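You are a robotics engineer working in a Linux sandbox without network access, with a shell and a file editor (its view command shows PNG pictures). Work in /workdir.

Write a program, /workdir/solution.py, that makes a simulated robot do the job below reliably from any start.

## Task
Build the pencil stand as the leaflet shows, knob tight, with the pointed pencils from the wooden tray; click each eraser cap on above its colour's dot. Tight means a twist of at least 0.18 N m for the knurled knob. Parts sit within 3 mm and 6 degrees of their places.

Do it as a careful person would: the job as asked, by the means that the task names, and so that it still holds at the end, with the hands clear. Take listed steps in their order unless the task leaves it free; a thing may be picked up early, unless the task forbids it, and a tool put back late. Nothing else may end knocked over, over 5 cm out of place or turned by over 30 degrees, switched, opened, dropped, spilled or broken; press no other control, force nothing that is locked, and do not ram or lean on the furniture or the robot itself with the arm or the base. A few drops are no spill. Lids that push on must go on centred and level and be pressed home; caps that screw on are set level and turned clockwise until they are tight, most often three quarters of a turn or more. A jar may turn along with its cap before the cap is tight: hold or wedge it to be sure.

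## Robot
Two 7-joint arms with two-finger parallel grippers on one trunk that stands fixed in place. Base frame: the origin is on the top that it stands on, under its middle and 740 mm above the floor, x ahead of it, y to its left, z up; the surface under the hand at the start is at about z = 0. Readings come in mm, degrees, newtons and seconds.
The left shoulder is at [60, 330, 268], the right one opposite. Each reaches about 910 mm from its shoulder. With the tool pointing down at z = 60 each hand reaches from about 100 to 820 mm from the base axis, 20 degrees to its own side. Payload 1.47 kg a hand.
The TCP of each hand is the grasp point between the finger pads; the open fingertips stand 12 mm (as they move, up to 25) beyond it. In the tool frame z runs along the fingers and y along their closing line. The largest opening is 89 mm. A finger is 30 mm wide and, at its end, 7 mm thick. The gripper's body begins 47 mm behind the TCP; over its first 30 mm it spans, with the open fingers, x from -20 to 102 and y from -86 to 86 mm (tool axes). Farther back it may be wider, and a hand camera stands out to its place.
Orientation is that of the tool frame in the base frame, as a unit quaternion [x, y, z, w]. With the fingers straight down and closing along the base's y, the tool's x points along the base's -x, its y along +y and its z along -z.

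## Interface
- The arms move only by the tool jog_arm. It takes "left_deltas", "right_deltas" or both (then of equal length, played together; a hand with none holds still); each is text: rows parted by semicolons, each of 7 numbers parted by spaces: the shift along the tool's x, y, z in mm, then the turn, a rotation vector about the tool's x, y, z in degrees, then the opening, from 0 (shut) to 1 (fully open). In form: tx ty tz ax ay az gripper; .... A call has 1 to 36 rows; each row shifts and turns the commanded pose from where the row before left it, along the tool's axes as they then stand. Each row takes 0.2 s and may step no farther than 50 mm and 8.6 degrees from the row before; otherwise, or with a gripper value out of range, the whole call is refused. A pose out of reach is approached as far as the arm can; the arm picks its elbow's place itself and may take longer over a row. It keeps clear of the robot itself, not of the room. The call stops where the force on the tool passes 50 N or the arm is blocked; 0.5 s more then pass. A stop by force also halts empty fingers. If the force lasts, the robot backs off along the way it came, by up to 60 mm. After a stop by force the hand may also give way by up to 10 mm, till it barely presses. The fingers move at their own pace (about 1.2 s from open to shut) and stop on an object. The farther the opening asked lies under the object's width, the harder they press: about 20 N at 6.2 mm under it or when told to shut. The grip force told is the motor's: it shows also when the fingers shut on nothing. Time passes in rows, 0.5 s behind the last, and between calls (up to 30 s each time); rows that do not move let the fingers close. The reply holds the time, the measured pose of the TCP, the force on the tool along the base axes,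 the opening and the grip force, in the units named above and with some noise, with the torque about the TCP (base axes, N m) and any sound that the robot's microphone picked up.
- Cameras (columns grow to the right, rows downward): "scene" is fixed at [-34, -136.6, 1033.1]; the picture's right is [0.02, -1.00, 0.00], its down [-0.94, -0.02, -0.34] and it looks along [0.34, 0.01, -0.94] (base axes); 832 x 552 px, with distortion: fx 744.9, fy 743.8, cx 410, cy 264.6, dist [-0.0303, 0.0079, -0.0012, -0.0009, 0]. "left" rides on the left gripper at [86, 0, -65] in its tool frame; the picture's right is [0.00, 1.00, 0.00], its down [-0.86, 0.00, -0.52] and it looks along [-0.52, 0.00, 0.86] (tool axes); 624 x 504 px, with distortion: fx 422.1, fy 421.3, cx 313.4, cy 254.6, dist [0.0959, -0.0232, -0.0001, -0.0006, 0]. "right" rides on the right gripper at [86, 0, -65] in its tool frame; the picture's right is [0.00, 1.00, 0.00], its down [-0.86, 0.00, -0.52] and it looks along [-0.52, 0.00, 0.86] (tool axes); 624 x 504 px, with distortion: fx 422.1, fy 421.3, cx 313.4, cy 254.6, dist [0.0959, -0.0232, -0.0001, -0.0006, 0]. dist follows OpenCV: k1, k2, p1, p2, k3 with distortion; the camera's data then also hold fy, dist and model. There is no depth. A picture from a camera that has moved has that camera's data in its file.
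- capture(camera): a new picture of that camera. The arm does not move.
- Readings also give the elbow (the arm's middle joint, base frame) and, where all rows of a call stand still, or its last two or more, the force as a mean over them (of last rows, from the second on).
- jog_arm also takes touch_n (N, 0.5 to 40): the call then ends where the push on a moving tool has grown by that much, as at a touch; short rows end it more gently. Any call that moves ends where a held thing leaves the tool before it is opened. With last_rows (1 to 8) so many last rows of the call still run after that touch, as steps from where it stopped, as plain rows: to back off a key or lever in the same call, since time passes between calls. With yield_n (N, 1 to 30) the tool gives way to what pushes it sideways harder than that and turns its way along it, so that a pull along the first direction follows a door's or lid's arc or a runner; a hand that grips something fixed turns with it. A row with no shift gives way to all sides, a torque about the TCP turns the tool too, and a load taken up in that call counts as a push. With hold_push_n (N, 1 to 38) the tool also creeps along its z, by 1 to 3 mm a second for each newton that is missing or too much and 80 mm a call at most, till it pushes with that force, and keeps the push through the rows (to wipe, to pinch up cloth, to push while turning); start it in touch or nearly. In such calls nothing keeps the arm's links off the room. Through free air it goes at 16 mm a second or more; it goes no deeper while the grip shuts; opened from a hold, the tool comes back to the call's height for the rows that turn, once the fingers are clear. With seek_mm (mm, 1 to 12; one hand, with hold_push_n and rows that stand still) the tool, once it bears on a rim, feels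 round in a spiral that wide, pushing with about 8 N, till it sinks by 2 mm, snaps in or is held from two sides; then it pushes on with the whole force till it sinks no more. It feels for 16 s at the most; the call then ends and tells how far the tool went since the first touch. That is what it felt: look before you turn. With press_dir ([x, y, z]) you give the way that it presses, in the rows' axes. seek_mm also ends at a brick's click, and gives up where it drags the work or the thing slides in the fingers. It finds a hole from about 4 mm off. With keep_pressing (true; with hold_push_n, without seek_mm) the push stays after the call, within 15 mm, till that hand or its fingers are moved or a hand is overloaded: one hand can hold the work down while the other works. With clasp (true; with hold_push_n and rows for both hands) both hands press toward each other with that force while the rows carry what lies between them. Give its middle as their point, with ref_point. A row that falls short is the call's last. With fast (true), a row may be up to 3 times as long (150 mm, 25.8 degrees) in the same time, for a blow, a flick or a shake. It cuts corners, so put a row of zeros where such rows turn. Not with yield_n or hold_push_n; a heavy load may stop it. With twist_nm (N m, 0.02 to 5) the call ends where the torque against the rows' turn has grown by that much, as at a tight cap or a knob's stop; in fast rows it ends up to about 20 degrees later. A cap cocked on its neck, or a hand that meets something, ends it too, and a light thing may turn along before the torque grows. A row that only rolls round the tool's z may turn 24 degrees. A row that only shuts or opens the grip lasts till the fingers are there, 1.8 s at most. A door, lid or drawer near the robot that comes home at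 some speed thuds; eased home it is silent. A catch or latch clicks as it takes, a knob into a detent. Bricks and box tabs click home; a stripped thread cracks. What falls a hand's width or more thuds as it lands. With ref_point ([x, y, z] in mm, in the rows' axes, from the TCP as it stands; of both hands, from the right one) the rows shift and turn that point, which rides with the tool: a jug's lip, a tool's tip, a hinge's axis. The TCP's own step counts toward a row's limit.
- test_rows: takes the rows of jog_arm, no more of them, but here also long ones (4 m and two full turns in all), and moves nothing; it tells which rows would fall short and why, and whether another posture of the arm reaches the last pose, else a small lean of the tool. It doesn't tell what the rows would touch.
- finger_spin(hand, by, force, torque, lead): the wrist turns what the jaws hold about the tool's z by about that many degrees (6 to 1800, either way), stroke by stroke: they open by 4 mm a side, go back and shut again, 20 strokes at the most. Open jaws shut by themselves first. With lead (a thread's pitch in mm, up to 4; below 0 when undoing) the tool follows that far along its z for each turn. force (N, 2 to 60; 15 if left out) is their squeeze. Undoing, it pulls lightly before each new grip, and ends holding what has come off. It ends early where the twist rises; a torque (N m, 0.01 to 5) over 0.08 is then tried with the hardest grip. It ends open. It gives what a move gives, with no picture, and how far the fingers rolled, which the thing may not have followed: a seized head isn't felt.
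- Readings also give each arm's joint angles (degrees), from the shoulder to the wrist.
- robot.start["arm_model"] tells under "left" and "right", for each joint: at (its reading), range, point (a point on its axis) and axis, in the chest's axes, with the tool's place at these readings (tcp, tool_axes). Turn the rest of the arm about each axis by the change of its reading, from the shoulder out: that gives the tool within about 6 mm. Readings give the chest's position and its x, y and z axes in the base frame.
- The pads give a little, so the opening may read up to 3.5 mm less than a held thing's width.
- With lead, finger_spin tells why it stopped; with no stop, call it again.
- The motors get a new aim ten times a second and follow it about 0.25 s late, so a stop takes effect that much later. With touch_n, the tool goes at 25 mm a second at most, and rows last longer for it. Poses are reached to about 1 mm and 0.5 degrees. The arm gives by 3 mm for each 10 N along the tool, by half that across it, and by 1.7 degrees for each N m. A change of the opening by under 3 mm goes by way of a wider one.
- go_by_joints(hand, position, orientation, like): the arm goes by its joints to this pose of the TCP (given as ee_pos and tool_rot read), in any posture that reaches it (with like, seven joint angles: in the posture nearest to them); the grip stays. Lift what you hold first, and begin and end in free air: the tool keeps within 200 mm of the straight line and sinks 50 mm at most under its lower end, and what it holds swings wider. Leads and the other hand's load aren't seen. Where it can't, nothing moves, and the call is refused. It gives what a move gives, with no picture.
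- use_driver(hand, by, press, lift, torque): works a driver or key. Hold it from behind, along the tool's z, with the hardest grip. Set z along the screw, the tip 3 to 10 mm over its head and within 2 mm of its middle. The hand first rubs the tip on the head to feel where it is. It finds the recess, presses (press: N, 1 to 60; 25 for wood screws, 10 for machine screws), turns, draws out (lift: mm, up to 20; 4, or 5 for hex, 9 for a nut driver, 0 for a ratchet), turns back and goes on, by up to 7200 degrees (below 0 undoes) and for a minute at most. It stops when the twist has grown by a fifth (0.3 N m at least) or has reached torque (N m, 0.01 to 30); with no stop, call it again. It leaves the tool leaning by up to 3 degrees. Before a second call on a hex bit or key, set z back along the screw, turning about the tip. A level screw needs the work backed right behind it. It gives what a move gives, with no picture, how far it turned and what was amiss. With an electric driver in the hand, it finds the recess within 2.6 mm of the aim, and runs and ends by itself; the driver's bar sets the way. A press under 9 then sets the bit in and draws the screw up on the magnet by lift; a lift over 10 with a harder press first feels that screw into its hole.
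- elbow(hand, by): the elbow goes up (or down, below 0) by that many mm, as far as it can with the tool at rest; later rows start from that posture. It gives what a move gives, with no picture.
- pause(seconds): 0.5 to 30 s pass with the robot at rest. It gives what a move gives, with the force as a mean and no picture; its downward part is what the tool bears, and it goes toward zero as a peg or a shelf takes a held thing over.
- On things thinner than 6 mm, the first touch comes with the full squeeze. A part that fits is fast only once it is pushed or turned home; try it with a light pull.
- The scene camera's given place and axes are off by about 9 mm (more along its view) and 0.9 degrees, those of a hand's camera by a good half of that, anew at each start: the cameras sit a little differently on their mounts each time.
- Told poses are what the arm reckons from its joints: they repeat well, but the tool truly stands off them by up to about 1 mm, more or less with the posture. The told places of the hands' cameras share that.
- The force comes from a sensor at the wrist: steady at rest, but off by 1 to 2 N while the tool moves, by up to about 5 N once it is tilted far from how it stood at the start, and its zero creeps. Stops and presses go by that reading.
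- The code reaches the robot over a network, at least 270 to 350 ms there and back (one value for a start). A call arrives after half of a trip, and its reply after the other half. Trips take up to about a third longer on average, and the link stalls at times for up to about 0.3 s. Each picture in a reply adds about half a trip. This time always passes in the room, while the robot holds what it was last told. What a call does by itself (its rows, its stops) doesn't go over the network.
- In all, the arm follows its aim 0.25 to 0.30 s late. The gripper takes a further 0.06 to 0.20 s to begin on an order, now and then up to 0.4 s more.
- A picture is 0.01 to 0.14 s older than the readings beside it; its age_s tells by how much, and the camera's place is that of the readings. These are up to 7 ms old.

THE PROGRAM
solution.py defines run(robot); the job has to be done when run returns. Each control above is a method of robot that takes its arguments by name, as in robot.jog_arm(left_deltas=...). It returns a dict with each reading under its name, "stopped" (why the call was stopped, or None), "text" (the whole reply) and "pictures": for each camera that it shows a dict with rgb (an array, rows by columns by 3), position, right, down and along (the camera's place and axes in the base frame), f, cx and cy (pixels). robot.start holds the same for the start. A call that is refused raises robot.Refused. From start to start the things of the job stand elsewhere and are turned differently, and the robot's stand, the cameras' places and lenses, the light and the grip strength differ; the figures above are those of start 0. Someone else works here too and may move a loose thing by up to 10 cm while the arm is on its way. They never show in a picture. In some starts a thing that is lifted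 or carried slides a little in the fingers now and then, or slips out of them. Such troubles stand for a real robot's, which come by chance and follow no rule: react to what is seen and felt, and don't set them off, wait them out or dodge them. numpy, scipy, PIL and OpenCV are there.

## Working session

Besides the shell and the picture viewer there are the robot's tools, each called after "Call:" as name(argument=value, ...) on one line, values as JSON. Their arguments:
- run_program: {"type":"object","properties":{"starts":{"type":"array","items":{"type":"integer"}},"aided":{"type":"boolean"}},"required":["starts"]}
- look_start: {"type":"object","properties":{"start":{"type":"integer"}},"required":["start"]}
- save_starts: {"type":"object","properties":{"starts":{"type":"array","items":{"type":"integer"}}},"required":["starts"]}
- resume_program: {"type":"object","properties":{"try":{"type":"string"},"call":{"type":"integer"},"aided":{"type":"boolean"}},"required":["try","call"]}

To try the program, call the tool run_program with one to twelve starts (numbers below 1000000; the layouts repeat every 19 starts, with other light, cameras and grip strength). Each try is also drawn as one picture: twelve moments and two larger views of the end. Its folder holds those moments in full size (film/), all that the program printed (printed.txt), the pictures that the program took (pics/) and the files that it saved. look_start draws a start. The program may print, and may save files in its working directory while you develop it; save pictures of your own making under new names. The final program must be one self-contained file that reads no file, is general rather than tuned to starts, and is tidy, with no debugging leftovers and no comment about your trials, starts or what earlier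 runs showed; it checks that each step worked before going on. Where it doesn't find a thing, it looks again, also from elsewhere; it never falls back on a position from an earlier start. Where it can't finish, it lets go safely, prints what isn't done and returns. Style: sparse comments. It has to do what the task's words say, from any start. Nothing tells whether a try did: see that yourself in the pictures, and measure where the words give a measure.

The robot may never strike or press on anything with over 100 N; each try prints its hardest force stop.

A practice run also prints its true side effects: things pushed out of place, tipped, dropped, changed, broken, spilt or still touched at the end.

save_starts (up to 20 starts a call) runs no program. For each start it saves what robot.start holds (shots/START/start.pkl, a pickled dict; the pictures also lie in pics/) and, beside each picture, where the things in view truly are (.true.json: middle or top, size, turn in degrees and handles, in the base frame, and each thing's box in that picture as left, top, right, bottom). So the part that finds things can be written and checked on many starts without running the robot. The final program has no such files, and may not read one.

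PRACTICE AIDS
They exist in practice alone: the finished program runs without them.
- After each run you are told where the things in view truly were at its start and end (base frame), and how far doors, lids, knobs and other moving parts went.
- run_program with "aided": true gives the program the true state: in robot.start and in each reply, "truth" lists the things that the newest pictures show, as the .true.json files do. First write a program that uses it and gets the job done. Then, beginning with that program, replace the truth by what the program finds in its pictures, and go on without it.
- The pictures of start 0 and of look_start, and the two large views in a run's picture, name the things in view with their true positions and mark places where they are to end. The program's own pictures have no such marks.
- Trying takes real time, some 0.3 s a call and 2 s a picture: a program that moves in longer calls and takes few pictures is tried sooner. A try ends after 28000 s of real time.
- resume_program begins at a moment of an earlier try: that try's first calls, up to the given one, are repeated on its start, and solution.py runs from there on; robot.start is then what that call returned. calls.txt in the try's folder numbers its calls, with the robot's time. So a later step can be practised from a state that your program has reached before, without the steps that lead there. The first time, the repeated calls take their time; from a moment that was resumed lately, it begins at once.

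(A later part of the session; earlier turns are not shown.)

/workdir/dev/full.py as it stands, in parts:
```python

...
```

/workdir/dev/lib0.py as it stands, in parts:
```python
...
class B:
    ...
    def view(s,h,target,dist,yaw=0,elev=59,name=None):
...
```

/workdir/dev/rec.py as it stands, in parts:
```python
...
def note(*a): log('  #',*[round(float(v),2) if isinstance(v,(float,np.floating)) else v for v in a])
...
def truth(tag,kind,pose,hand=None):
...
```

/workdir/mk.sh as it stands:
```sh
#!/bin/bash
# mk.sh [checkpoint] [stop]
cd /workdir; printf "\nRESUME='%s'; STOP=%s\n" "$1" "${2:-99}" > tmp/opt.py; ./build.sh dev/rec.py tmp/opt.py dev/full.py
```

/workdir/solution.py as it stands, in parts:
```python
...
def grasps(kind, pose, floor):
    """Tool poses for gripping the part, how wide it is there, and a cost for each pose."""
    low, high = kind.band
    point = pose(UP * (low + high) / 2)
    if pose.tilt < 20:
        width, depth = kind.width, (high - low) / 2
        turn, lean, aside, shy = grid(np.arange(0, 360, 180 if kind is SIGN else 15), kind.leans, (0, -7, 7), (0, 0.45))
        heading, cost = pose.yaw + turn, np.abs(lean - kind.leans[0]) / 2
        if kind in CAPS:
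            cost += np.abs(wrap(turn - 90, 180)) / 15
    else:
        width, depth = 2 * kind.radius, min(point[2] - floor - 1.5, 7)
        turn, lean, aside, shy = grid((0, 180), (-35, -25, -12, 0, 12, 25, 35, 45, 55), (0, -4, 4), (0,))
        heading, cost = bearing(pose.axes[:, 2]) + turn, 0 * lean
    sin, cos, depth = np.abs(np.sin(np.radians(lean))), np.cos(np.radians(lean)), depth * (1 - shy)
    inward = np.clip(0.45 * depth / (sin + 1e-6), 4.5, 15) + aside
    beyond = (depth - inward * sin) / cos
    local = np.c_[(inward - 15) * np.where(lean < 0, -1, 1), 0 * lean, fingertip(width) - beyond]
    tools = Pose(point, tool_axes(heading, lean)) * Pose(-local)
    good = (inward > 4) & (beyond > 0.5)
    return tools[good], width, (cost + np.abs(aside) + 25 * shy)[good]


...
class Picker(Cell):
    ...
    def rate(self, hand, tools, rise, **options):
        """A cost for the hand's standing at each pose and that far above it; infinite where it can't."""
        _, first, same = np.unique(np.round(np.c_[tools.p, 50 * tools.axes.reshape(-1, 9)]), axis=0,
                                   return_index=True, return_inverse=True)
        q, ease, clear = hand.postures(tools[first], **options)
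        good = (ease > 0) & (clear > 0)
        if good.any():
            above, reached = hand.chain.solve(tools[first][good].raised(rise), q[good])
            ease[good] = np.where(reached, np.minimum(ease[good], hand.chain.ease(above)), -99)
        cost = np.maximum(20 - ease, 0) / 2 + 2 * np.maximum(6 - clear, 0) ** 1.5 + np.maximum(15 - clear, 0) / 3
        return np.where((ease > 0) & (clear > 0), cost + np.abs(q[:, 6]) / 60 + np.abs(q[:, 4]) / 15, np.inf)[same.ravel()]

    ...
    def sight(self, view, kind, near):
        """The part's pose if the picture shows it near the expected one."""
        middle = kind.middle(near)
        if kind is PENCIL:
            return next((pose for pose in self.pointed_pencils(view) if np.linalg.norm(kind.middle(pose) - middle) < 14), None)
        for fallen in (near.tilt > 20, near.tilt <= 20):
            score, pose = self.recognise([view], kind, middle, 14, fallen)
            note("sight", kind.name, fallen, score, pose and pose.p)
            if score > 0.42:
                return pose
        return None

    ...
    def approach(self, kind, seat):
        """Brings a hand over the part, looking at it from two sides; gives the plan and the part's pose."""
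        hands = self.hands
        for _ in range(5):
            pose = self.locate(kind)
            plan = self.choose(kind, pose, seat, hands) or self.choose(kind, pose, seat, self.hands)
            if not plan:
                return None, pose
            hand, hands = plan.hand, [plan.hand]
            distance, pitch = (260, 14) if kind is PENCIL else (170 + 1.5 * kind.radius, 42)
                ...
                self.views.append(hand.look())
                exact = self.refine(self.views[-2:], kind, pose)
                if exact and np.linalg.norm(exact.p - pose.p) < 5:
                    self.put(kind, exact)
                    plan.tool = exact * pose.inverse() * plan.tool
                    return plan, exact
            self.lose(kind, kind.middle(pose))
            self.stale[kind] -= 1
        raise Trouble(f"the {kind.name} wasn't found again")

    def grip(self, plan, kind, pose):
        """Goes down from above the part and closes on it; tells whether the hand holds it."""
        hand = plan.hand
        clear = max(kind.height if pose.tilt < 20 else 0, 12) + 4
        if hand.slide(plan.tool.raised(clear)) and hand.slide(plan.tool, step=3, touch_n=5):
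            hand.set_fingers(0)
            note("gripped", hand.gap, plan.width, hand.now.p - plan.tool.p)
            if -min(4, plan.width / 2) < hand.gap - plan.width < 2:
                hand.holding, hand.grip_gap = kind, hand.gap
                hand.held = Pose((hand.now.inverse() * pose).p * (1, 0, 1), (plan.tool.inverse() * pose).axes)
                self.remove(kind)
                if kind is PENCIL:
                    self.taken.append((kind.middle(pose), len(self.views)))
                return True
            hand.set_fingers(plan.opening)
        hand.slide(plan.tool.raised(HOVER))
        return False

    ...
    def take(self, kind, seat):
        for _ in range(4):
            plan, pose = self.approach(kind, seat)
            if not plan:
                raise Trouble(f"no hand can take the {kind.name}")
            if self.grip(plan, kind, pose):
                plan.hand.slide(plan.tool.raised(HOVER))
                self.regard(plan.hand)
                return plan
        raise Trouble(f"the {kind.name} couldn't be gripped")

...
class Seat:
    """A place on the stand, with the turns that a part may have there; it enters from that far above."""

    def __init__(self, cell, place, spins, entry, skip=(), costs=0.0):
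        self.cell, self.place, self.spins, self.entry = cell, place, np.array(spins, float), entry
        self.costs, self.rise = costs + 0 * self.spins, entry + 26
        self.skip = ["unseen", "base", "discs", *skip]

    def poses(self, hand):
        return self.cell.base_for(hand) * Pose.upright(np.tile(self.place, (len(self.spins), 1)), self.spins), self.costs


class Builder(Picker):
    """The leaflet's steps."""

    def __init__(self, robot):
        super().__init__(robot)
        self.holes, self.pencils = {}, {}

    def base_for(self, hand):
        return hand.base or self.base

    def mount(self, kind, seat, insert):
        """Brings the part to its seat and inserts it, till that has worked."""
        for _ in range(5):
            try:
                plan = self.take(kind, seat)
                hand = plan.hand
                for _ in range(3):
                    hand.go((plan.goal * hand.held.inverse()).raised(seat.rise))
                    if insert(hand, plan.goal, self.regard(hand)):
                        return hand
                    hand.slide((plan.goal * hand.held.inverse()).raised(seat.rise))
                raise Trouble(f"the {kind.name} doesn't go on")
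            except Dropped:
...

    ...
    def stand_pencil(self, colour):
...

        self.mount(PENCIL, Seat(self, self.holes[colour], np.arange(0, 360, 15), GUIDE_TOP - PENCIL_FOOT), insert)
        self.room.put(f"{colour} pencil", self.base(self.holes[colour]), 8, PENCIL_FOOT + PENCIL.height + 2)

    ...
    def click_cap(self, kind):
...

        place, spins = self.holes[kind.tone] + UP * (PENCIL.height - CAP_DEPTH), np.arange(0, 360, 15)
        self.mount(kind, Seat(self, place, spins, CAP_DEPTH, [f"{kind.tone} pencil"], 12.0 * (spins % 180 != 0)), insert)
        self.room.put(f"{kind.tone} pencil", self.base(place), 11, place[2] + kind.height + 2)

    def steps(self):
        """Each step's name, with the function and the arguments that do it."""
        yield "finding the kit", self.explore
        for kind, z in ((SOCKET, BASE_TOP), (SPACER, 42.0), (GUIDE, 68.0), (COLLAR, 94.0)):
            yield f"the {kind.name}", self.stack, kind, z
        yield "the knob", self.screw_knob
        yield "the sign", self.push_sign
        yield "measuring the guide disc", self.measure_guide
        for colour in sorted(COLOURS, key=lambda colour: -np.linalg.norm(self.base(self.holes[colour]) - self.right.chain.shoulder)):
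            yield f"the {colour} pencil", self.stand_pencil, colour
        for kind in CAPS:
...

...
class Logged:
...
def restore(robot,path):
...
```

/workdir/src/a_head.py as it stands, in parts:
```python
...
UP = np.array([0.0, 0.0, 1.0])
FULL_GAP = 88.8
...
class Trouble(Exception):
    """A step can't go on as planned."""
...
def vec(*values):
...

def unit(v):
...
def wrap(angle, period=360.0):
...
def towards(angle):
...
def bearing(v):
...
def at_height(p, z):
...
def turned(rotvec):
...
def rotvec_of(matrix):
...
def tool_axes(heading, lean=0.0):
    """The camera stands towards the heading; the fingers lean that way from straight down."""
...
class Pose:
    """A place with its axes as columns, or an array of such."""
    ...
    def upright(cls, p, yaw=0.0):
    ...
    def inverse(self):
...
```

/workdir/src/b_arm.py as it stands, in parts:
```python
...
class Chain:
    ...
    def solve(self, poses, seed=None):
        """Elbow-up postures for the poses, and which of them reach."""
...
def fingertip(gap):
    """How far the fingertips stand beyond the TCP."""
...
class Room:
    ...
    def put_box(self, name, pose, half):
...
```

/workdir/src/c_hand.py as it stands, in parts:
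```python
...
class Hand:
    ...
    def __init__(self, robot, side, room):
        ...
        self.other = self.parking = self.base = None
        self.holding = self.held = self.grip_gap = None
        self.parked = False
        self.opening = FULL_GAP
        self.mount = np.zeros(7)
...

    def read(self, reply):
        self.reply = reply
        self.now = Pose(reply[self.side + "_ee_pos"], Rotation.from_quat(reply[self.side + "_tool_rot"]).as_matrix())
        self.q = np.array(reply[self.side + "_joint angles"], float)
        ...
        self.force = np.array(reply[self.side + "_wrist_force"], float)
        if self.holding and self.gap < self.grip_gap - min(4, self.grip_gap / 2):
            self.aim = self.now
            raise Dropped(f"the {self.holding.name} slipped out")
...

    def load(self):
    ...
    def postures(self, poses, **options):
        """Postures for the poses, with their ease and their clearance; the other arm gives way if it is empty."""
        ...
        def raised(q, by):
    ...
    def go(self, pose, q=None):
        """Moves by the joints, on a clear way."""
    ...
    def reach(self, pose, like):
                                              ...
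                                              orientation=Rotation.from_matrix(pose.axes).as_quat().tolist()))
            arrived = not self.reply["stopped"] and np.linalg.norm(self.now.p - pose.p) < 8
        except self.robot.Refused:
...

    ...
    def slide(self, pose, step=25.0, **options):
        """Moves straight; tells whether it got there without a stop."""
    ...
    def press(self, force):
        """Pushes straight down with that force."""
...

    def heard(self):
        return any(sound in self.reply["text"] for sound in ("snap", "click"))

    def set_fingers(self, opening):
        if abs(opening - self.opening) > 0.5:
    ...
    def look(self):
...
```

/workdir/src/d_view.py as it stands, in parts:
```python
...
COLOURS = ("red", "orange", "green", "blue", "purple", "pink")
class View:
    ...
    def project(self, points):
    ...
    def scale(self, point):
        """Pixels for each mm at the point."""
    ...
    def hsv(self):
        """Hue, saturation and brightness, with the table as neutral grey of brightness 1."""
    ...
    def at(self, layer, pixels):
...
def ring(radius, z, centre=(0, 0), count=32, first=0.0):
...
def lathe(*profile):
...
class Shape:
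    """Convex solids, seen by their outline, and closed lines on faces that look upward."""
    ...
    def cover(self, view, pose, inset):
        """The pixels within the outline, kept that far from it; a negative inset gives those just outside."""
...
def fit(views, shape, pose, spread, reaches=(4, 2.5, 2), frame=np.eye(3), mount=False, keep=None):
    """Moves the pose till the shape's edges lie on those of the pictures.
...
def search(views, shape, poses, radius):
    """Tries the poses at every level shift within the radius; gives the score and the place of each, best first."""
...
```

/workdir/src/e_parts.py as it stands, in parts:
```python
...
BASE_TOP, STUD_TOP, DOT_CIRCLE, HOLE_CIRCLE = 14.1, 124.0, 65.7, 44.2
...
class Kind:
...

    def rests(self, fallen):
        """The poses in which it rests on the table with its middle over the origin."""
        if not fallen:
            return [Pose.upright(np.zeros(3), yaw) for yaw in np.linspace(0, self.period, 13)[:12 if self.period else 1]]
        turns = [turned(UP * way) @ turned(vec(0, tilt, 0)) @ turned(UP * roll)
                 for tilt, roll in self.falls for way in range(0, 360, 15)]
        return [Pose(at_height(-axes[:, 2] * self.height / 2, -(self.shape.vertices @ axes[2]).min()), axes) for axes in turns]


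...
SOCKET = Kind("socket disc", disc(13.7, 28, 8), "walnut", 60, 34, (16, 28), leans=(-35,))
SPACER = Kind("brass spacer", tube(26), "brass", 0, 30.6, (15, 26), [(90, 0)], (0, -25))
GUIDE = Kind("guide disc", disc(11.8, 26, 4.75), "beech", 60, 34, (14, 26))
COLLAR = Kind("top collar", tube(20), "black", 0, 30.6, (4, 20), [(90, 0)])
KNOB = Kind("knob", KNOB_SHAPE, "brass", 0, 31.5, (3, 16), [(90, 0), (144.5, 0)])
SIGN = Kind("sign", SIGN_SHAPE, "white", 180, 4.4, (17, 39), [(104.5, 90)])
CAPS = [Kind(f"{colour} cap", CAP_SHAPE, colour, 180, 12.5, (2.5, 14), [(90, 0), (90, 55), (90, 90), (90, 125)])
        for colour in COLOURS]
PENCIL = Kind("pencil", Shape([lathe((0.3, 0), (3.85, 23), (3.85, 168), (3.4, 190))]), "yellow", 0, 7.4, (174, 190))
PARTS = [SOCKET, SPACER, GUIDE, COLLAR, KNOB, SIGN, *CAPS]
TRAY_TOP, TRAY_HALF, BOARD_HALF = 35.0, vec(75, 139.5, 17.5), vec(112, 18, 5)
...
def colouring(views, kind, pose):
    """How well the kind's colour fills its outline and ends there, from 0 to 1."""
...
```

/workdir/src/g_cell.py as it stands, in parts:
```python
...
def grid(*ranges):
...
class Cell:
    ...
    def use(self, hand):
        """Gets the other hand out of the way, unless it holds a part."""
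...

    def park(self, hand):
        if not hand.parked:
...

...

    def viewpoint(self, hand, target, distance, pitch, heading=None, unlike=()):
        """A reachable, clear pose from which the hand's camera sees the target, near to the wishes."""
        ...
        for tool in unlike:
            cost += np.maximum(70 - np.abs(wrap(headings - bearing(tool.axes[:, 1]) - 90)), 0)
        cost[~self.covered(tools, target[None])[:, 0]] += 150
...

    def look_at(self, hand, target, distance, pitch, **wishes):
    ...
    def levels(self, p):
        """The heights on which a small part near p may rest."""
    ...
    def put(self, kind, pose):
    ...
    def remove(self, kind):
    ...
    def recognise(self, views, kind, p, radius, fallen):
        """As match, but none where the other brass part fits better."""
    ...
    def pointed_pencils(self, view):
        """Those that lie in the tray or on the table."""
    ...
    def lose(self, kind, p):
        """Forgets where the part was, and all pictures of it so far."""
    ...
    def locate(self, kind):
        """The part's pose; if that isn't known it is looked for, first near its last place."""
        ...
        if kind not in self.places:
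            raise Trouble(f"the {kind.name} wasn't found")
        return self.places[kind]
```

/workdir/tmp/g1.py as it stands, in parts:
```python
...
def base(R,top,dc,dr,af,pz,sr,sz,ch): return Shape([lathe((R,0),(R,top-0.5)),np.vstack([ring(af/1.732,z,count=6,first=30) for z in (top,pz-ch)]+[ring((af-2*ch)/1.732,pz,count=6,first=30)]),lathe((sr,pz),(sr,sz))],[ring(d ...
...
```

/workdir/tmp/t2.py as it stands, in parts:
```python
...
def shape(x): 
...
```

```bash
cd /workdir && python3 - <<'EOF'
import re
def sub(f,a,b,n=1):
    s=open(f).read(); assert s.count(a)>=1,(f,a); open(f,'w').write(s.replace(a,b) if n==0 else s.replace(a,b,n))
f='src/c_hand.py'
sub(f,"        self.parked = False\n        self.opening","        self.parked = self.snapped = False\n        self.opening")
sub(f,'''        if self.holding and self.gap < self.grip_gap - min(4, self.grip_gap / 2):
''','''        self.stopped = reply.get("stopped") or ""
        self.snapped |= "snap" in reply.get("text", "")
        if self.holding and (self.gap < self.grip_gap - min(4, self.grip_gap / 2) or "left the tool" in self.stopped):
''')
sub(f,'''            arrived = not self.reply["stopped"] and''','''            arrived = not self.stopped and''')
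sub(f,"        self.reply = reply\n","")
sub(f,'''    def heard(self):
        return any(sound in self.reply["text"] for sound in ("snap", "click"))

''','')
f='src/e_parts.py'
sub(f,"PARTS = [SOCKET","ERASER = Shape([lathe((3.1, -6), (3.1, 0))], [ring(3, 0)])\nPARTS = [SOCKET")
f='src/g_cell.py'
sub(f,"heading=None, unlike=()):","heading=None, unlike=(), period=360):")
sub(f,"np.abs(wrap(headings - bearing(tool.axes[:, 1]) - 90)), 0)","np.abs(wrap(headings - bearing(tool.axes[:, 1]) - 90, period)), 0)")
EOF
cat > src/h_grip.py <<'EOF'


# ---------------------------------------------------------------- taking parts

HOVER = 58.0


def grasps(kind, pose, floor):
    """Tool poses for gripping the part, how wide it is there, and a cost for each pose."""
    low, high = kind.band
    point = pose(UP * (low + high) / 2)
    if pose.tilt < 20:
        width, depth = kind.width, (high - low) / 2
        turn, lean, aside, shy = grid(np.arange(0, 360, 180 if kind is SIGN else 15), kind.leans, (0, -7, 7), (0, 0.45))
        heading, cost = pose.yaw + turn, np.abs(lean - kind.leans[0]) / 2
        if kind in CAPS:
            cost += np.abs(wrap(turn - 90, 180)) / 15
    else:
        width, depth = 2 * kind.radius, min(point[2] - floor - 1.5, 7)
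        turn, lean, aside, shy = grid((0, 180), (-35, -25, -12, 0, 12, 25, 35, 45, 55), (0, -4, 4), (0,))
        heading, cost = bearing(pose.axes[:, 2]) + turn, 0 * lean
    sin, cos, depth = np.abs(np.sin(np.radians(lean))), np.cos(np.radians(lean)), depth * (1 - shy)
    inward = np.clip(0.45 * depth / (sin + 1e-6), 4.5, 15) + aside
    beyond = (depth - inward * sin) / cos
    local = np.c_[(inward - 15) * np.where(lean < 0, -1, 1), 0 * lean, fingertip(width) - beyond]
    tools = Pose(point, tool_axes(heading, lean)) * Pose(-local)
    good = (inward > 4) & (beyond > 0.5)
    return tools[good], width, (cost + np.abs(aside) + 25 * shy)[good]


class Seat:
    """A place on the stand, with the turns that a part may have there; it enters from that far above.

    If square, the tool's axis must be the part's.
    """

    def __init__(self, cell, place, spins, entry, skip=(), costs=0.0, square=False):
        self.cell, self.place, self.spins, self.square = cell, place, np.array(spins, float), square
        self.costs, self.rise = costs + 0 * self.spins, entry + 26
        self.skip, self.floor = ["unseen", "base", "discs", *skip], None

    def poses(self, hand):
        return self.cell.base_for(hand) * Pose.upright(np.tile(self.place, (len(self.spins), 1)), self.spins), self.costs


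class Clearing:
    """Free places on the table where a part may rest with these axes, turned any way."""

    square, rise, skip, floor = False, HOVER, ["unseen"], 0.0

    def __init__(self, cell, kind, axes):
        rest = kind.rest(axes)
        x, y, yaw = grid(np.arange(170, 500, 25), cell.base.p[1] + np.arange(-200, 330, 25), np.arange(0, 360, 30))
        poses = Pose.upright(np.c_[x, y, 0 * x], yaw) * rest
        points = poses.p[:, None] + poses.axes[:, None, :, 2] * np.linspace(0, kind.height, 9)[:, None]
        skip = ["unseen", kind.name, kind.name + " hub"]
        free = cell.room.distance(points @ np.diag((1, 1, 0, 0))[:3], skip, floor=0) - kind.radius
        costs = np.maximum(70 - free, 0) / 2 + np.hypot(x - 330, y) / 25
        best = [k for k in np.argsort(costs)[:96] if free[k] > 3]
        self.goals, self.costs = poses[best], costs[best]

    def poses(self, hand):
        inward = unit(at_height(hand.chain.shoulder, 0) - self.goals.p)
        return self.goals, self.costs - 8 * (self.goals.axes[:, :, 2] * inward).sum(1)


class Plan:
    """How a hand takes a part, and the seat and the pose in which it is to end."""

    def __init__(self, cost, hand, tool, width, opening, seat, goal):
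        self.cost, self.hand, self.tool, self.width, self.opening = cost, hand, tool, width, opening
        self.seat, self.goal = seat, goal


class Picker(Cell):
    """Finds, takes and puts down parts."""

    def rate(self, hand, tools, rise, **options):
        """A cost for the hand's standing at each pose and that far above it; infinite where it can't."""
        _, first, same = np.unique(np.round(np.c_[tools.p, 50 * tools.axes.reshape(-1, 9)]), axis=0,
                                   return_index=True, return_inverse=True)
        q, ease, clear = hand.postures(tools[first], **options)
        good = (ease > 0) & (clear > 0)
        if good.any():
            above, reached = hand.chain.solve(tools[first][good].raised(rise), q[good])
            ease[good] = np.where(reached, np.minimum(ease[good], hand.chain.ease(above)), -99)
        cost = np.maximum(20 - ease, 0) / 2 + 2 * np.maximum(6 - clear, 0) ** 1.5 + np.maximum(15 - clear, 0) / 3
        return np.where((ease > 0) & (clear > 0), cost + np.abs(q[:, 6]) / 60 + np.abs(q[:, 4]) / 15, np.inf)[same.ravel()]

    def choose(self, kind, pose, seat, hands):
        floor = max(z for z in self.levels(pose.p) if z < kind.middle(pose)[2])
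        tools, width, costs = grasps(kind, pose, floor)
        if seat.square:
            grips = pose.inverse() * tools
            costs[(grips.tilt < 179) | (np.hypot(*grips.p[:, :2].T) > 0.5)] = np.inf
        best = None
        for hand in hands:
            options = dict(skip=[kind.name, kind.name + " hub", "unseen", "pencils"], floor=floor)
            rates = [self.rate(hand, tools, HOVER, gap=width + spare, **options) + extra for spare, extra in ((15, 0), (7, 6))]
            picks = costs + np.min(rates, 0)
            order = [k for k in np.argsort(picks)[:60] if np.isfinite(picks[k])]
            goals, extra = seat.poses(hand)
            if not order or not len(extra):
                continue
            i, j = grid(order, range(len(extra))).astype(int)
            ends = goals[j] * (pose.inverse() * tools[i])
            options = dict(skip=[*seat.skip, kind.name, kind.name + " hub"], floor=seat.floor)
            total = picks[i] + extra[j] + self.rate(hand, ends, seat.rise, gap=width + 8, **options) + 4 * hand.parked
            k = total.argmin()
            if total[k] < (best.cost if best else np.inf):
                opening = width + (15 if rates[0][i[k]] <= rates[1][i[k]] else 7)
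                best = Plan(total[k], hand, tools[i[k]], width, opening, seat, goals[j[k]])
        return best

    def plan(self, kind, pose, seat, hands):
        """A way to the seat, else to a place from which the part may be taken better."""
        plan = self.choose(kind, pose, seat, hands) or self.choose(kind, pose, seat, self.hands)
        for axes in [np.eye(3)] * (kind is not PENCIL) + [pose.axes]:
            plan = plan or self.choose(kind, pose, Clearing(self, kind, axes), self.hands)
        note("plan", plan and (plan.hand.side, type(plan.seat).__name__, round(plan.cost, 1)))
        return plan

    def sight(self, view, kind, near):
        """The part's pose if the picture shows it near the expected one."""
        middle = kind.middle(near)
        if kind is PENCIL:
            return next((pose for pose in self.pointed_pencils(view) if np.linalg.norm(kind.middle(pose) - middle) < 14), None)
        found = self.recognise([view], kind, middle, 14, False)
        if found[0] < 0.7 or near.tilt > 20:
            found = max(found, self.recognise([view], kind, middle, 14, True), key=lambda entry: entry[0])
        note("sight", kind.name, found[0], found[1] and (found[1].p, found[1].tilt))
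        return found[1] if found[0] > 0.42 else None

    def refine(self, views, kind, pose):
        spin = 8 if kind.period or pose.tilt > 20 else 0
        pose, support = fit(views, kind.shape, pose, (3, 3, 0.4 * len(views) ** 2, 0, 0, spin), reaches=(6, 3, 2))
        note("refined", kind.name, kind.middle(pose), pose.yaw, pose.tilt, support); truth("", kind, pose)
        return pose if support > 0.3 else None

    def inspect(self, kind, pose, plan):
        """Looks at the part closely, from another side than that of the planned grip."""
        middle = kind.middle(pose)
        hand = plan.hand if plan else min(self.hands, key=lambda hand: np.linalg.norm(hand.chain.shoulder - middle))
        distance, pitch, period = (260, 14, 180) if kind is PENCIL else (170 + 1.5 * kind.radius, 42, 360)
        self.use(hand).set_fingers(FULL_GAP)
        self.views.append(self.look_at(hand, middle, distance, pitch, unlike=[plan.tool] if plan else [], period=period))
        seen = self.sight(self.views[-1], kind, pose)
        return seen and (self.refine(self.views[-1:], kind, seen) or seen)

    def approach(self, kind, seat):
        """Brings a hand over the part, looking at it from two sides; gives the plan and the part's pose."""
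        for _ in range(6):
            pose = self.locate(kind)
            seen = self.inspect(kind, pose, self.choose(kind, pose, seat, self.hands))
            if seen:
                self.put(kind, seen)
                plan = self.plan(kind, seen, seat, [self.views[-1].hand])
                if not plan:
                    raise Trouble(f"no hand can take the {kind.name}")
                self.use(plan.hand).set_fingers(plan.opening)
                plan.hand.go(plan.tool.raised(HOVER))
                self.views.append(plan.hand.look())
                exact = self.refine(self.views[-2:], kind, seen)
                if exact and np.linalg.norm(exact.p - seen.p) < 5:
                    self.put(kind, exact)
                    plan.tool = exact * seen.inverse() * plan.tool
                    return plan, exact
            self.lose(kind, kind.middle(pose))
            self.stale[kind] -= 1
        raise Trouble(f"the {kind.name} wasn't found again")

    def grip(self, plan, kind, pose):
        """Goes down from above the part and closes on it; tells whether the hand holds it."""
        hand = plan.hand
        clear = max(kind.height if pose.tilt < 20 else 0, 12) + 4
        if hand.slide(plan.tool.raised(clear)) and hand.slide(plan.tool, step=3, touch_n=5):
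            hand.set_fingers(0)
            note("gripped", hand.gap, plan.width, hand.now.p - plan.tool.p)
            if -min(4, plan.width / 2) < hand.gap - plan.width < 2:
                hand.holding, hand.grip_gap, hand.lay = kind, hand.gap, pose.axes
                hand.held = Pose((hand.now.inverse() * pose).p * (1, 0, 1), (plan.tool.inverse() * pose).axes)
                self.remove(kind)
                if kind is PENCIL:
                    self.taken.append((kind.middle(pose), len(self.views)))
                return True
            hand.set_fingers(plan.opening)
        hand.slide(plan.tool.raised(HOVER))
        return False

    def steady(self, view):
        """Whether the picture shows the held part where it was in the fingers."""
        hand, kind = view.hand, view.hand.holding
        part, vertices = hand.part(), kind.shape.vertices
        pose, support = fit([view], kind.shape, part, (3, 1, 3, 1, 4, 1 if kind.period else 0),
                            reaches=(10, 5, 2.5, 2), frame=hand.now.axes)
        shifts = np.linalg.norm(view.project(pose(vertices)) - view.project(part(vertices)), axis=1)
        shift = np.mean(shifts / [view.scale(p) for p in part(vertices)])
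        held = hand.now.inverse() * pose
        note("in hand", held.p - hand.held.p, rotvec_of(held.axes @ hand.held.axes.T), "shift", shift, "support", support, hand.gap)
        truth("held", kind, hand.part(), hand)
        return shift < 2 and support > 0.35

    def take(self, kind, seat):
        """Takes the part in a grip that suits the seat, and gives the plan for that."""
        for _ in range(7):
            plan, pose = self.approach(kind, seat)
            if self.grip(plan, kind, pose):
                plan.hand.slide(plan.tool.raised(HOVER))
                if self.steady(plan.hand.look()) and plan.seat is seat:
                    return plan
                self.put_down(plan.hand, None if plan.seat is seat else plan.goal)
        raise Trouble(f"the {kind.name} couldn't be gripped")

    def put_down(self, hand, goal=None):
        """Sets the held part on the table, at a free place unless one is given."""
        kind = hand.holding
        if goal is None:
            clearing = Clearing(self, kind, hand.lay)
            goals, costs = clearing.poses(hand)
            if len(costs):
                costs += self.rate(hand, goals * hand.held.inverse(), HOVER, gap=hand.gap + 8, skip=clearing.skip, floor=-2)
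            if not np.isfinite(costs).any():
                raise Trouble(f"there is no room to put the {kind.name} down")
            goal = goals[costs.argmin()]
        tool = goal * hand.held.inverse()
        note("PUT DOWN", kind.middle(goal), goal.tilt)
        hand.go(tool.raised(HOVER))
        hand.slide(tool.raised(-3), step=3, touch_n=3)
        self.release(hand, HOVER)
        self.stale[kind] = len(self.views)
        self.put(kind, goal)

    def release(self, hand, rise):
        hand.holding = None
        hand.set_fingers(hand.gap + 8)
        hand.slide(hand.aim.raised(rise))
EOF
cat > src/j_job.py <<'EOF'


# ---------------------------------------------------------------- the job

PECKS = np.vstack([np.zeros(3), ring(1.3, 0, count=6)[[0, 3, 1, 4, 2, 5]], ring(2.4, 0, count=9, first=20)])
GUIDE_TOP, PENCIL_FOOT, CAP_DEPTH = 80.0, 17.5, 11.6
TIGHT = 0.27


class Builder(Picker):
    """The leaflet's steps."""

    def __init__(self, robot):
        super().__init__(robot)
        self.holes = {}

    def mount(self, kind, seat, insert):
        """Takes the part to its seat and inserts it, till a picture shows it there."""
        for _ in range(6):
            plan = None
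            try:
                plan = self.take(kind, seat)
                hand = plan.hand
                for _ in range(2):
                    hand.go((plan.goal * hand.held.inverse()).raised(seat.rise))
                    view, hand.snapped = hand.look(), False
                    if not self.steady(view) or insert(plan, view):
                        break
                    hand.slide((plan.goal * hand.held.inverse()).raised(seat.rise))
                if hand.holding:
                    self.put_down(hand)
                    continue
            except Dropped:
                hand = next(hand for hand in self.hands if hand.holding)
                hand.holding = None
                note("DROPPED", hand.now.p, hand.part().p)
                hand.set_fingers(hand.grip_gap + 8)
                hand.slide(hand.aim.raised(30))
            last = kind.middle(hand.part())
            if plan and np.linalg.norm((last - plan.goal.p)[:2]) < 30 and self.confirm(hand, kind, plan.goal):
                return
            self.lose(kind, last)
        raise Trouble(f"the {kind.name} doesn't go on")

    def lower(self, hand, goal, entry, home, force, stuck=None):
        """Lowers the held part till it snaps in or touches less than home above its goal; off a rim it tries beside."""
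        tool = goal * hand.held.inverse()
        hand.slide(tool.raised(entry + 4))
        tool.p += at_height(goal.p - hand.part().p, 0)
        height = entry + 1
        for offset in PECKS:
            aside = Pose(tool.p + offset, tool.axes)
            hand.slide(aside.raised(height + 3))
            untouched = hand.slide(aside.raised(-5), step=3 if height > 20 else 2, touch_n=force)
            height = hand.part().p[2] - goal.p[2]
            note("lowered", offset, hand.part().p - goal.p, untouched, hand.snapped)
            if hand.snapped or height < home:
                return hand.snapped or not untouched
            if stuck and height > stuck:
                return False
            hand.slide(hand.aim.raised(3))
        return False

    def find_top(self, view, foot):
        """The middle of the eraser's top, if the picture shows that of a pencil standing at foot."""
        for score, pose in search([view], ERASER, [Pose(foot + UP * PENCIL.height)], 8):
            pose, support = fit([view], ERASER, pose, (1.5, 1.5, 0, 0, 0, 0), reaches=(3, 2))
            hue, saturation, _ = (np.median(view.at(layer, ERASER.cover(view, pose, 0.7))) for layer in view.hsv())
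            note("top", score, support, pose.p - foot, hue, saturation); truth("", PENCIL, Pose((pose.p + foot) / 2 - 95 * UP))
            if score > 0.3 and support > 0.4:
                return pose.p
        return None

    def shows_seated(self, view, kind, goal):
        if kind is PENCIL:
            return self.find_top(view, goal.p) is not None
        play = 2.5 if kind in CAPS else 0.7
        pose, support = fit([view], kind.shape, goal, (play, play, 2, 0, 0, 3 if kind.period else 0), reaches=(6, 3, 2))
        colour = colouring([view], kind, pose)
        note("check", kind.name, pose.p - goal.p, wrap(pose.yaw - goal.yaw), "support", support, "colour", colour); truth("placed", kind, goal)
        return support > 0.35 and colour > 0.25 and abs(pose.p[2] - goal.p[2]) < 3

    def confirm(self, hand, kind, goal):
        """Whether the part is seen in its place, from where the hand is or else from two other sides."""
        views = [hand.look()]
        while not self.shows_seated(views[-1], kind, goal):
            if len(views) == 3:
                return False
            views.append(self.look_at(hand, goal(UP * kind.height), 190, 45, unlike=[view.tool for view in views]))
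        return True

    def stack(self, kind, z):
        def insert(plan, _):
            if not self.lower(plan.hand, plan.goal, STUD_TOP - z, 7, 5):
                return False
            self.release(plan.hand, STUD_TOP + 15 - z)
            return True

        self.mount(kind, Seat(self, z * UP, np.arange(0, 360, kind.period or 15), STUD_TOP - z, ["post"]), insert)
        if kind.radius > 50:
            self.room.put("discs", self.base.p, 57, z + 14)
        self.room.put("post", self.base.p, 16, STUD_TOP)

    def screw_knob(self):
        def insert(plan, _):
            hand = plan.hand
            if not self.lower(hand, plan.goal, 10, 9.2, 5):
                return False
            hand.holding = None
            for _ in range(5):
                hand.read(self.robot.finger_spin(hand=hand.side, by=1440, force=15, torque=TIGHT, lead=1.25))
                hand.aim, hand.opening = hand.now, hand.gap
                if "twist" in hand.stopped:
                    hand.slide(hand.aim.raised(45))
                    return True
            raise Trouble("the knob doesn't get tight")

        self.mount(KNOB, Seat(self, 114 * UP, np.arange(0, 360, 15), 10, ["post"], square=True), insert)
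        self.room.put("post", self.base.p, 16, 130)
        self.room.put("pin", self.base.p, 4, 139)

    def push_sign(self):
        def insert(plan, _):
            if not self.lower(plan.hand, plan.goal, 9, 4, 6):
                return False
            plan.hand.press(8)
            self.release(plan.hand, 50)
            return True

        self.mount(SIGN, Seat(self, 130 * UP, (0, 180), 9, ["post", "pin"]), insert)
        self.room.put_box("pin", self.base.raised(85), vec(19, 3, 85))

    def measure_guide(self):
        hand, views = self.right, []
        for _ in range(2):
            views.append(self.look_at(hand, self.base.p + GUIDE_TOP * UP, 250, 25, unlike=[view.tool for view in views]))
        pose, support = fit(views, GUIDE.shape, self.base_for(hand).raised(68), (1, 1, 0.7, 0, 0, 3), reaches=(6, 3, 2))
        guide = self.base_for(hand).inverse() * pose
        note("guide", guide.p, guide.yaw, support)
        self.holes = {colour: at_height(guide(HOLE_CIRCLE * towards(angle)), PENCIL_FOOT) for colour, angle in self.bearings.items()}

    def stand_pencil(self, colour):
        def insert(plan, _):
            if not self.lower(plan.hand, plan.goal, GUIDE_TOP - PENCIL_FOOT, 7, 2.5, stuck=55):
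                return False
            self.release(plan.hand, 35)
            return True

        self.mount(PENCIL, Seat(self, self.holes[colour], np.arange(0, 360, 15), GUIDE_TOP - PENCIL_FOOT), insert)
        self.room.put(f"{colour} pencil", self.base(self.holes[colour]), 8, PENCIL_FOOT + PENCIL.height + 2)

    def click_cap(self, kind):
        def insert(plan, view):
            hand = plan.hand
            top = self.find_top(view, self.base_for(hand)(self.holes[kind.tone]))
            if top is not None:
                plan.goal = Pose(top - CAP_DEPTH * UP, plan.goal.axes)
            if not self.lower(hand, plan.goal, CAP_DEPTH, 4, 6):
                return False
            if not hand.snapped:
                hand.press(11)
            self.release(hand, 45)
            return True

        place, spins = self.holes[kind.tone] + UP * (PENCIL.height - CAP_DEPTH), np.arange(0, 360, 15)
        self.mount(kind, Seat(self, place, spins, CAP_DEPTH, [f"{kind.tone} pencil"], 12.0 * (spins % 180 != 0)), insert)
        self.room.put(f"{kind.tone} pencil", self.base(place), 11, place[2] + kind.height + 2)

    def steps(self):
        """Each step's name, with the function and the arguments that do it."""
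        yield "finding the kit", self.explore
        for kind, z in ((SOCKET, BASE_TOP), (SPACER, 42.0), (GUIDE, 68.0), (COLLAR, 94.0)):
            yield f"the {kind.name}", self.stack, kind, z
        yield "the knob", self.screw_knob
        yield "the sign", self.push_sign
        yield "measuring the guide disc", self.measure_guide
        for colour in sorted(COLOURS, key=lambda colour: -np.linalg.norm(self.base(self.holes[colour]) - self.right.chain.shoulder)):
            yield f"the {colour} pencil", self.stand_pencil, colour
        for kind in CAPS:
            yield f"the {kind.name}", self.click_cap, kind
EOF
python3 - <<'EOF'
def sub(f,a,b,n=1):
    s=open(f).read(); assert s.count(a)>=1,(f,a); open(f,'w').write(s.replace(a,b) if n==0 else s.replace(a,b,n))
f='/workdir/src/e_parts.py'
sub(f,'''        turns = [turned(UP * way) @ turned(vec(0, tilt, 0)) @ turned(UP * roll)
                 for tilt, roll in self.falls for way in range(0, 360, 15)]
        return [Pose(at_height(-axes[:, 2] * self.height / 2, -(self.shape.vertices @ axes[2]).min()), axes) for axes in turns]
''','''        return [self.rest(turned(UP * way) @ turned(vec(0, tilt, 0)) @ turned(UP * roll))
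                for tilt, roll in self.falls for way in range(0, 360, 15)]
''')
sub(f,'''    def rests(self, fallen):
        """The poses in which it rests on the table with its middle over the origin."""
''','''    def rest(self, axes):
        """The pose in which it touches the table with its middle over the origin."""
        return Pose(at_height(-axes[:, 2] * self.height / 2, -(self.shape.vertices @ axes[2]).min()), axes)

    def rests(self, fallen):
''')
f='/workdir/src/g_cell.py'
sub(f,'''    def park(self, hand):''','''    def base_for(self, hand):
        return hand.base or self.base

    def park(self, hand):''')
f='/workdir/src/c_hand.py'
sub(f,"self.holding = self.held = self.grip_gap = None","self.holding = self.held = self.grip_gap = self.lay = None")
EOF
./mk.sh && echo ok; python3 -c "
import pickle
s=pickle.load(open('shots/0/start.pkl','rb')); print(s.keys())"
```

```text
ok
dict_keys(['stopped', 'text', 'time_s', 'left_ee_pos', 'left_tool_rot', 'left_wrist_force', 'left_wrist_torque', 'left_finger_gap', 'left_gripper_force', 'left_joint angles', 'left_elbow', 'right_ee_pos', 'right_tool_rot', 'right_wrist_force', 'right_wrist_torque', 'right_finger_gap', 'right_gripper_force', 'right_joint angles', 'right_elbow', 'chest position', 'chest axes', 'pictures', 'arm_model'])
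```

```bash
cd /workdir && cat > tmp/pl.py <<'EOF'
import os,sys,time
os.chdir('/workdir/tmp')
exec(open('/workdir/solution.py').read())
def log(*a): print(*a)
job=restore(Logged.__new__(Logged),'/workdir/runs/015_start3/cp_5.pkl')
job.__class__=Builder
for kind,seat in ((KNOB,Seat(job,114*UP,np.arange(0,360,15),10,['post'],square=True)),(SIGN,Seat(job,130*UP,(0,180),9,['post','pin']))):
    p=kind.middle(job.places[kind])
    for rest in kind.rests(True)[::7]:
        t=time.time(); pose=Pose(at_height(p,0))*rest
        plan=job.plan(kind,pose,seat,job.hands)
        print(kind.name,p,pose.tilt,plan and (plan.goal.p,plan.goal.tilt,round(float(180-plan.tool.tilt))),round(time.time()-t,1))
c=Clearing(job,PENCIL,turned(vec(0,90,0))); print(len(c.costs),c.goals.p[:3],c.costs[:3])
c=Clearing(job,SOCKET,np.eye(3)); print(len(c.costs),c.goals.p[::12],c.costs[::12])
EOF
python3 tmp/pl.py 2>&1 | tail -40
```

```text
  # plan None
knob [583.51 417.94  11.92] 89.99999999999999 None 0.3
  # plan ('left', 'Clearing', 17.8)
knob [583.51 417.94  11.92] 89.99999999999999 (array([420.  ,  79.91,   0.  ]), 8.537736462515939e-07, 35) 0.5
  # plan ('left', 'Clearing', 7.6)
knob [583.51 417.94  11.92] 89.99999999999999 (array([170.  ,  -7.59,  15.6 ]), 89.99999999999999, 35) 0.7
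  # plan ('left', 'Clearing', 4.1)
knob [583.51 417.94  11.92] 89.99999999999999 (array([173.24,  -7.16,  15.6 ]), 89.99999999999999, 12) 0.9
  # plan ('left', 'Clearing', 8.2)
knob [583.51 417.94  11.92] 144.50000000000003 (array([416.37,  73.63,  22.09]), 144.50000000000003, 12) 1.1
  # plan ('left', 'Clearing', 28.4)
knob [583.51 417.94  11.92] 144.50000000000003 (array([427.01,  81.79,  22.09]), 144.50000000000003, 35) 0.7
  # plan ('left', 'Clearing', 2.5)
knob [583.51 417.94  11.92] 144.50000000000003 (array([426.29,  76.29,  22.09]), 144.5, 0) 0.8
  # plan ('left', 'Seat', 11.3)
sign [247.43 519.64  19.4 ] 104.5 (array([269.84, 154.7 , 130.  ]), 1.4787793334710982e-06, 25) 0.0
  # plan ('left', 'Seat', 8.7)
sign [247.43 519.64  19.4 ] 104.5 (array([269.84, 154.7 , 130.  ]), 1.4787793334710982e-06, 25) 0.0
  # plan ('left', 'Clearing', 3.3)
sign [247.43 519.64  19.4 ] 104.5 (array([170.  , -13.87,  11.84]), 104.5, 25) 0.6
  # plan ('left', 'Seat', 9.0)
sign [247.43 519.64  19.4 ] 104.5 (array([269.84, 154.7 , 130.  ]), 1.4787793334710982e-06, 35) 0.0
96 [[327.27 332.41   3.85]
 [162.73 427.41   3.85]
 [302.27 357.41   3.85]] [15.57 15.57 16.78]
96 [[245.   354.91   0.  ]
 [245.   379.91   0.  ]
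 [270.   354.91   0.  ]
 [420.    79.91   0.  ]
 [270.   379.91   0.  ]
 [170.     4.91   0.  ]
 [220.   379.91   0.  ]
 [295.   329.91   0.  ]] [15.42 19.05 20.81 22.57 24.53 25.71 26.12 26.48]
```

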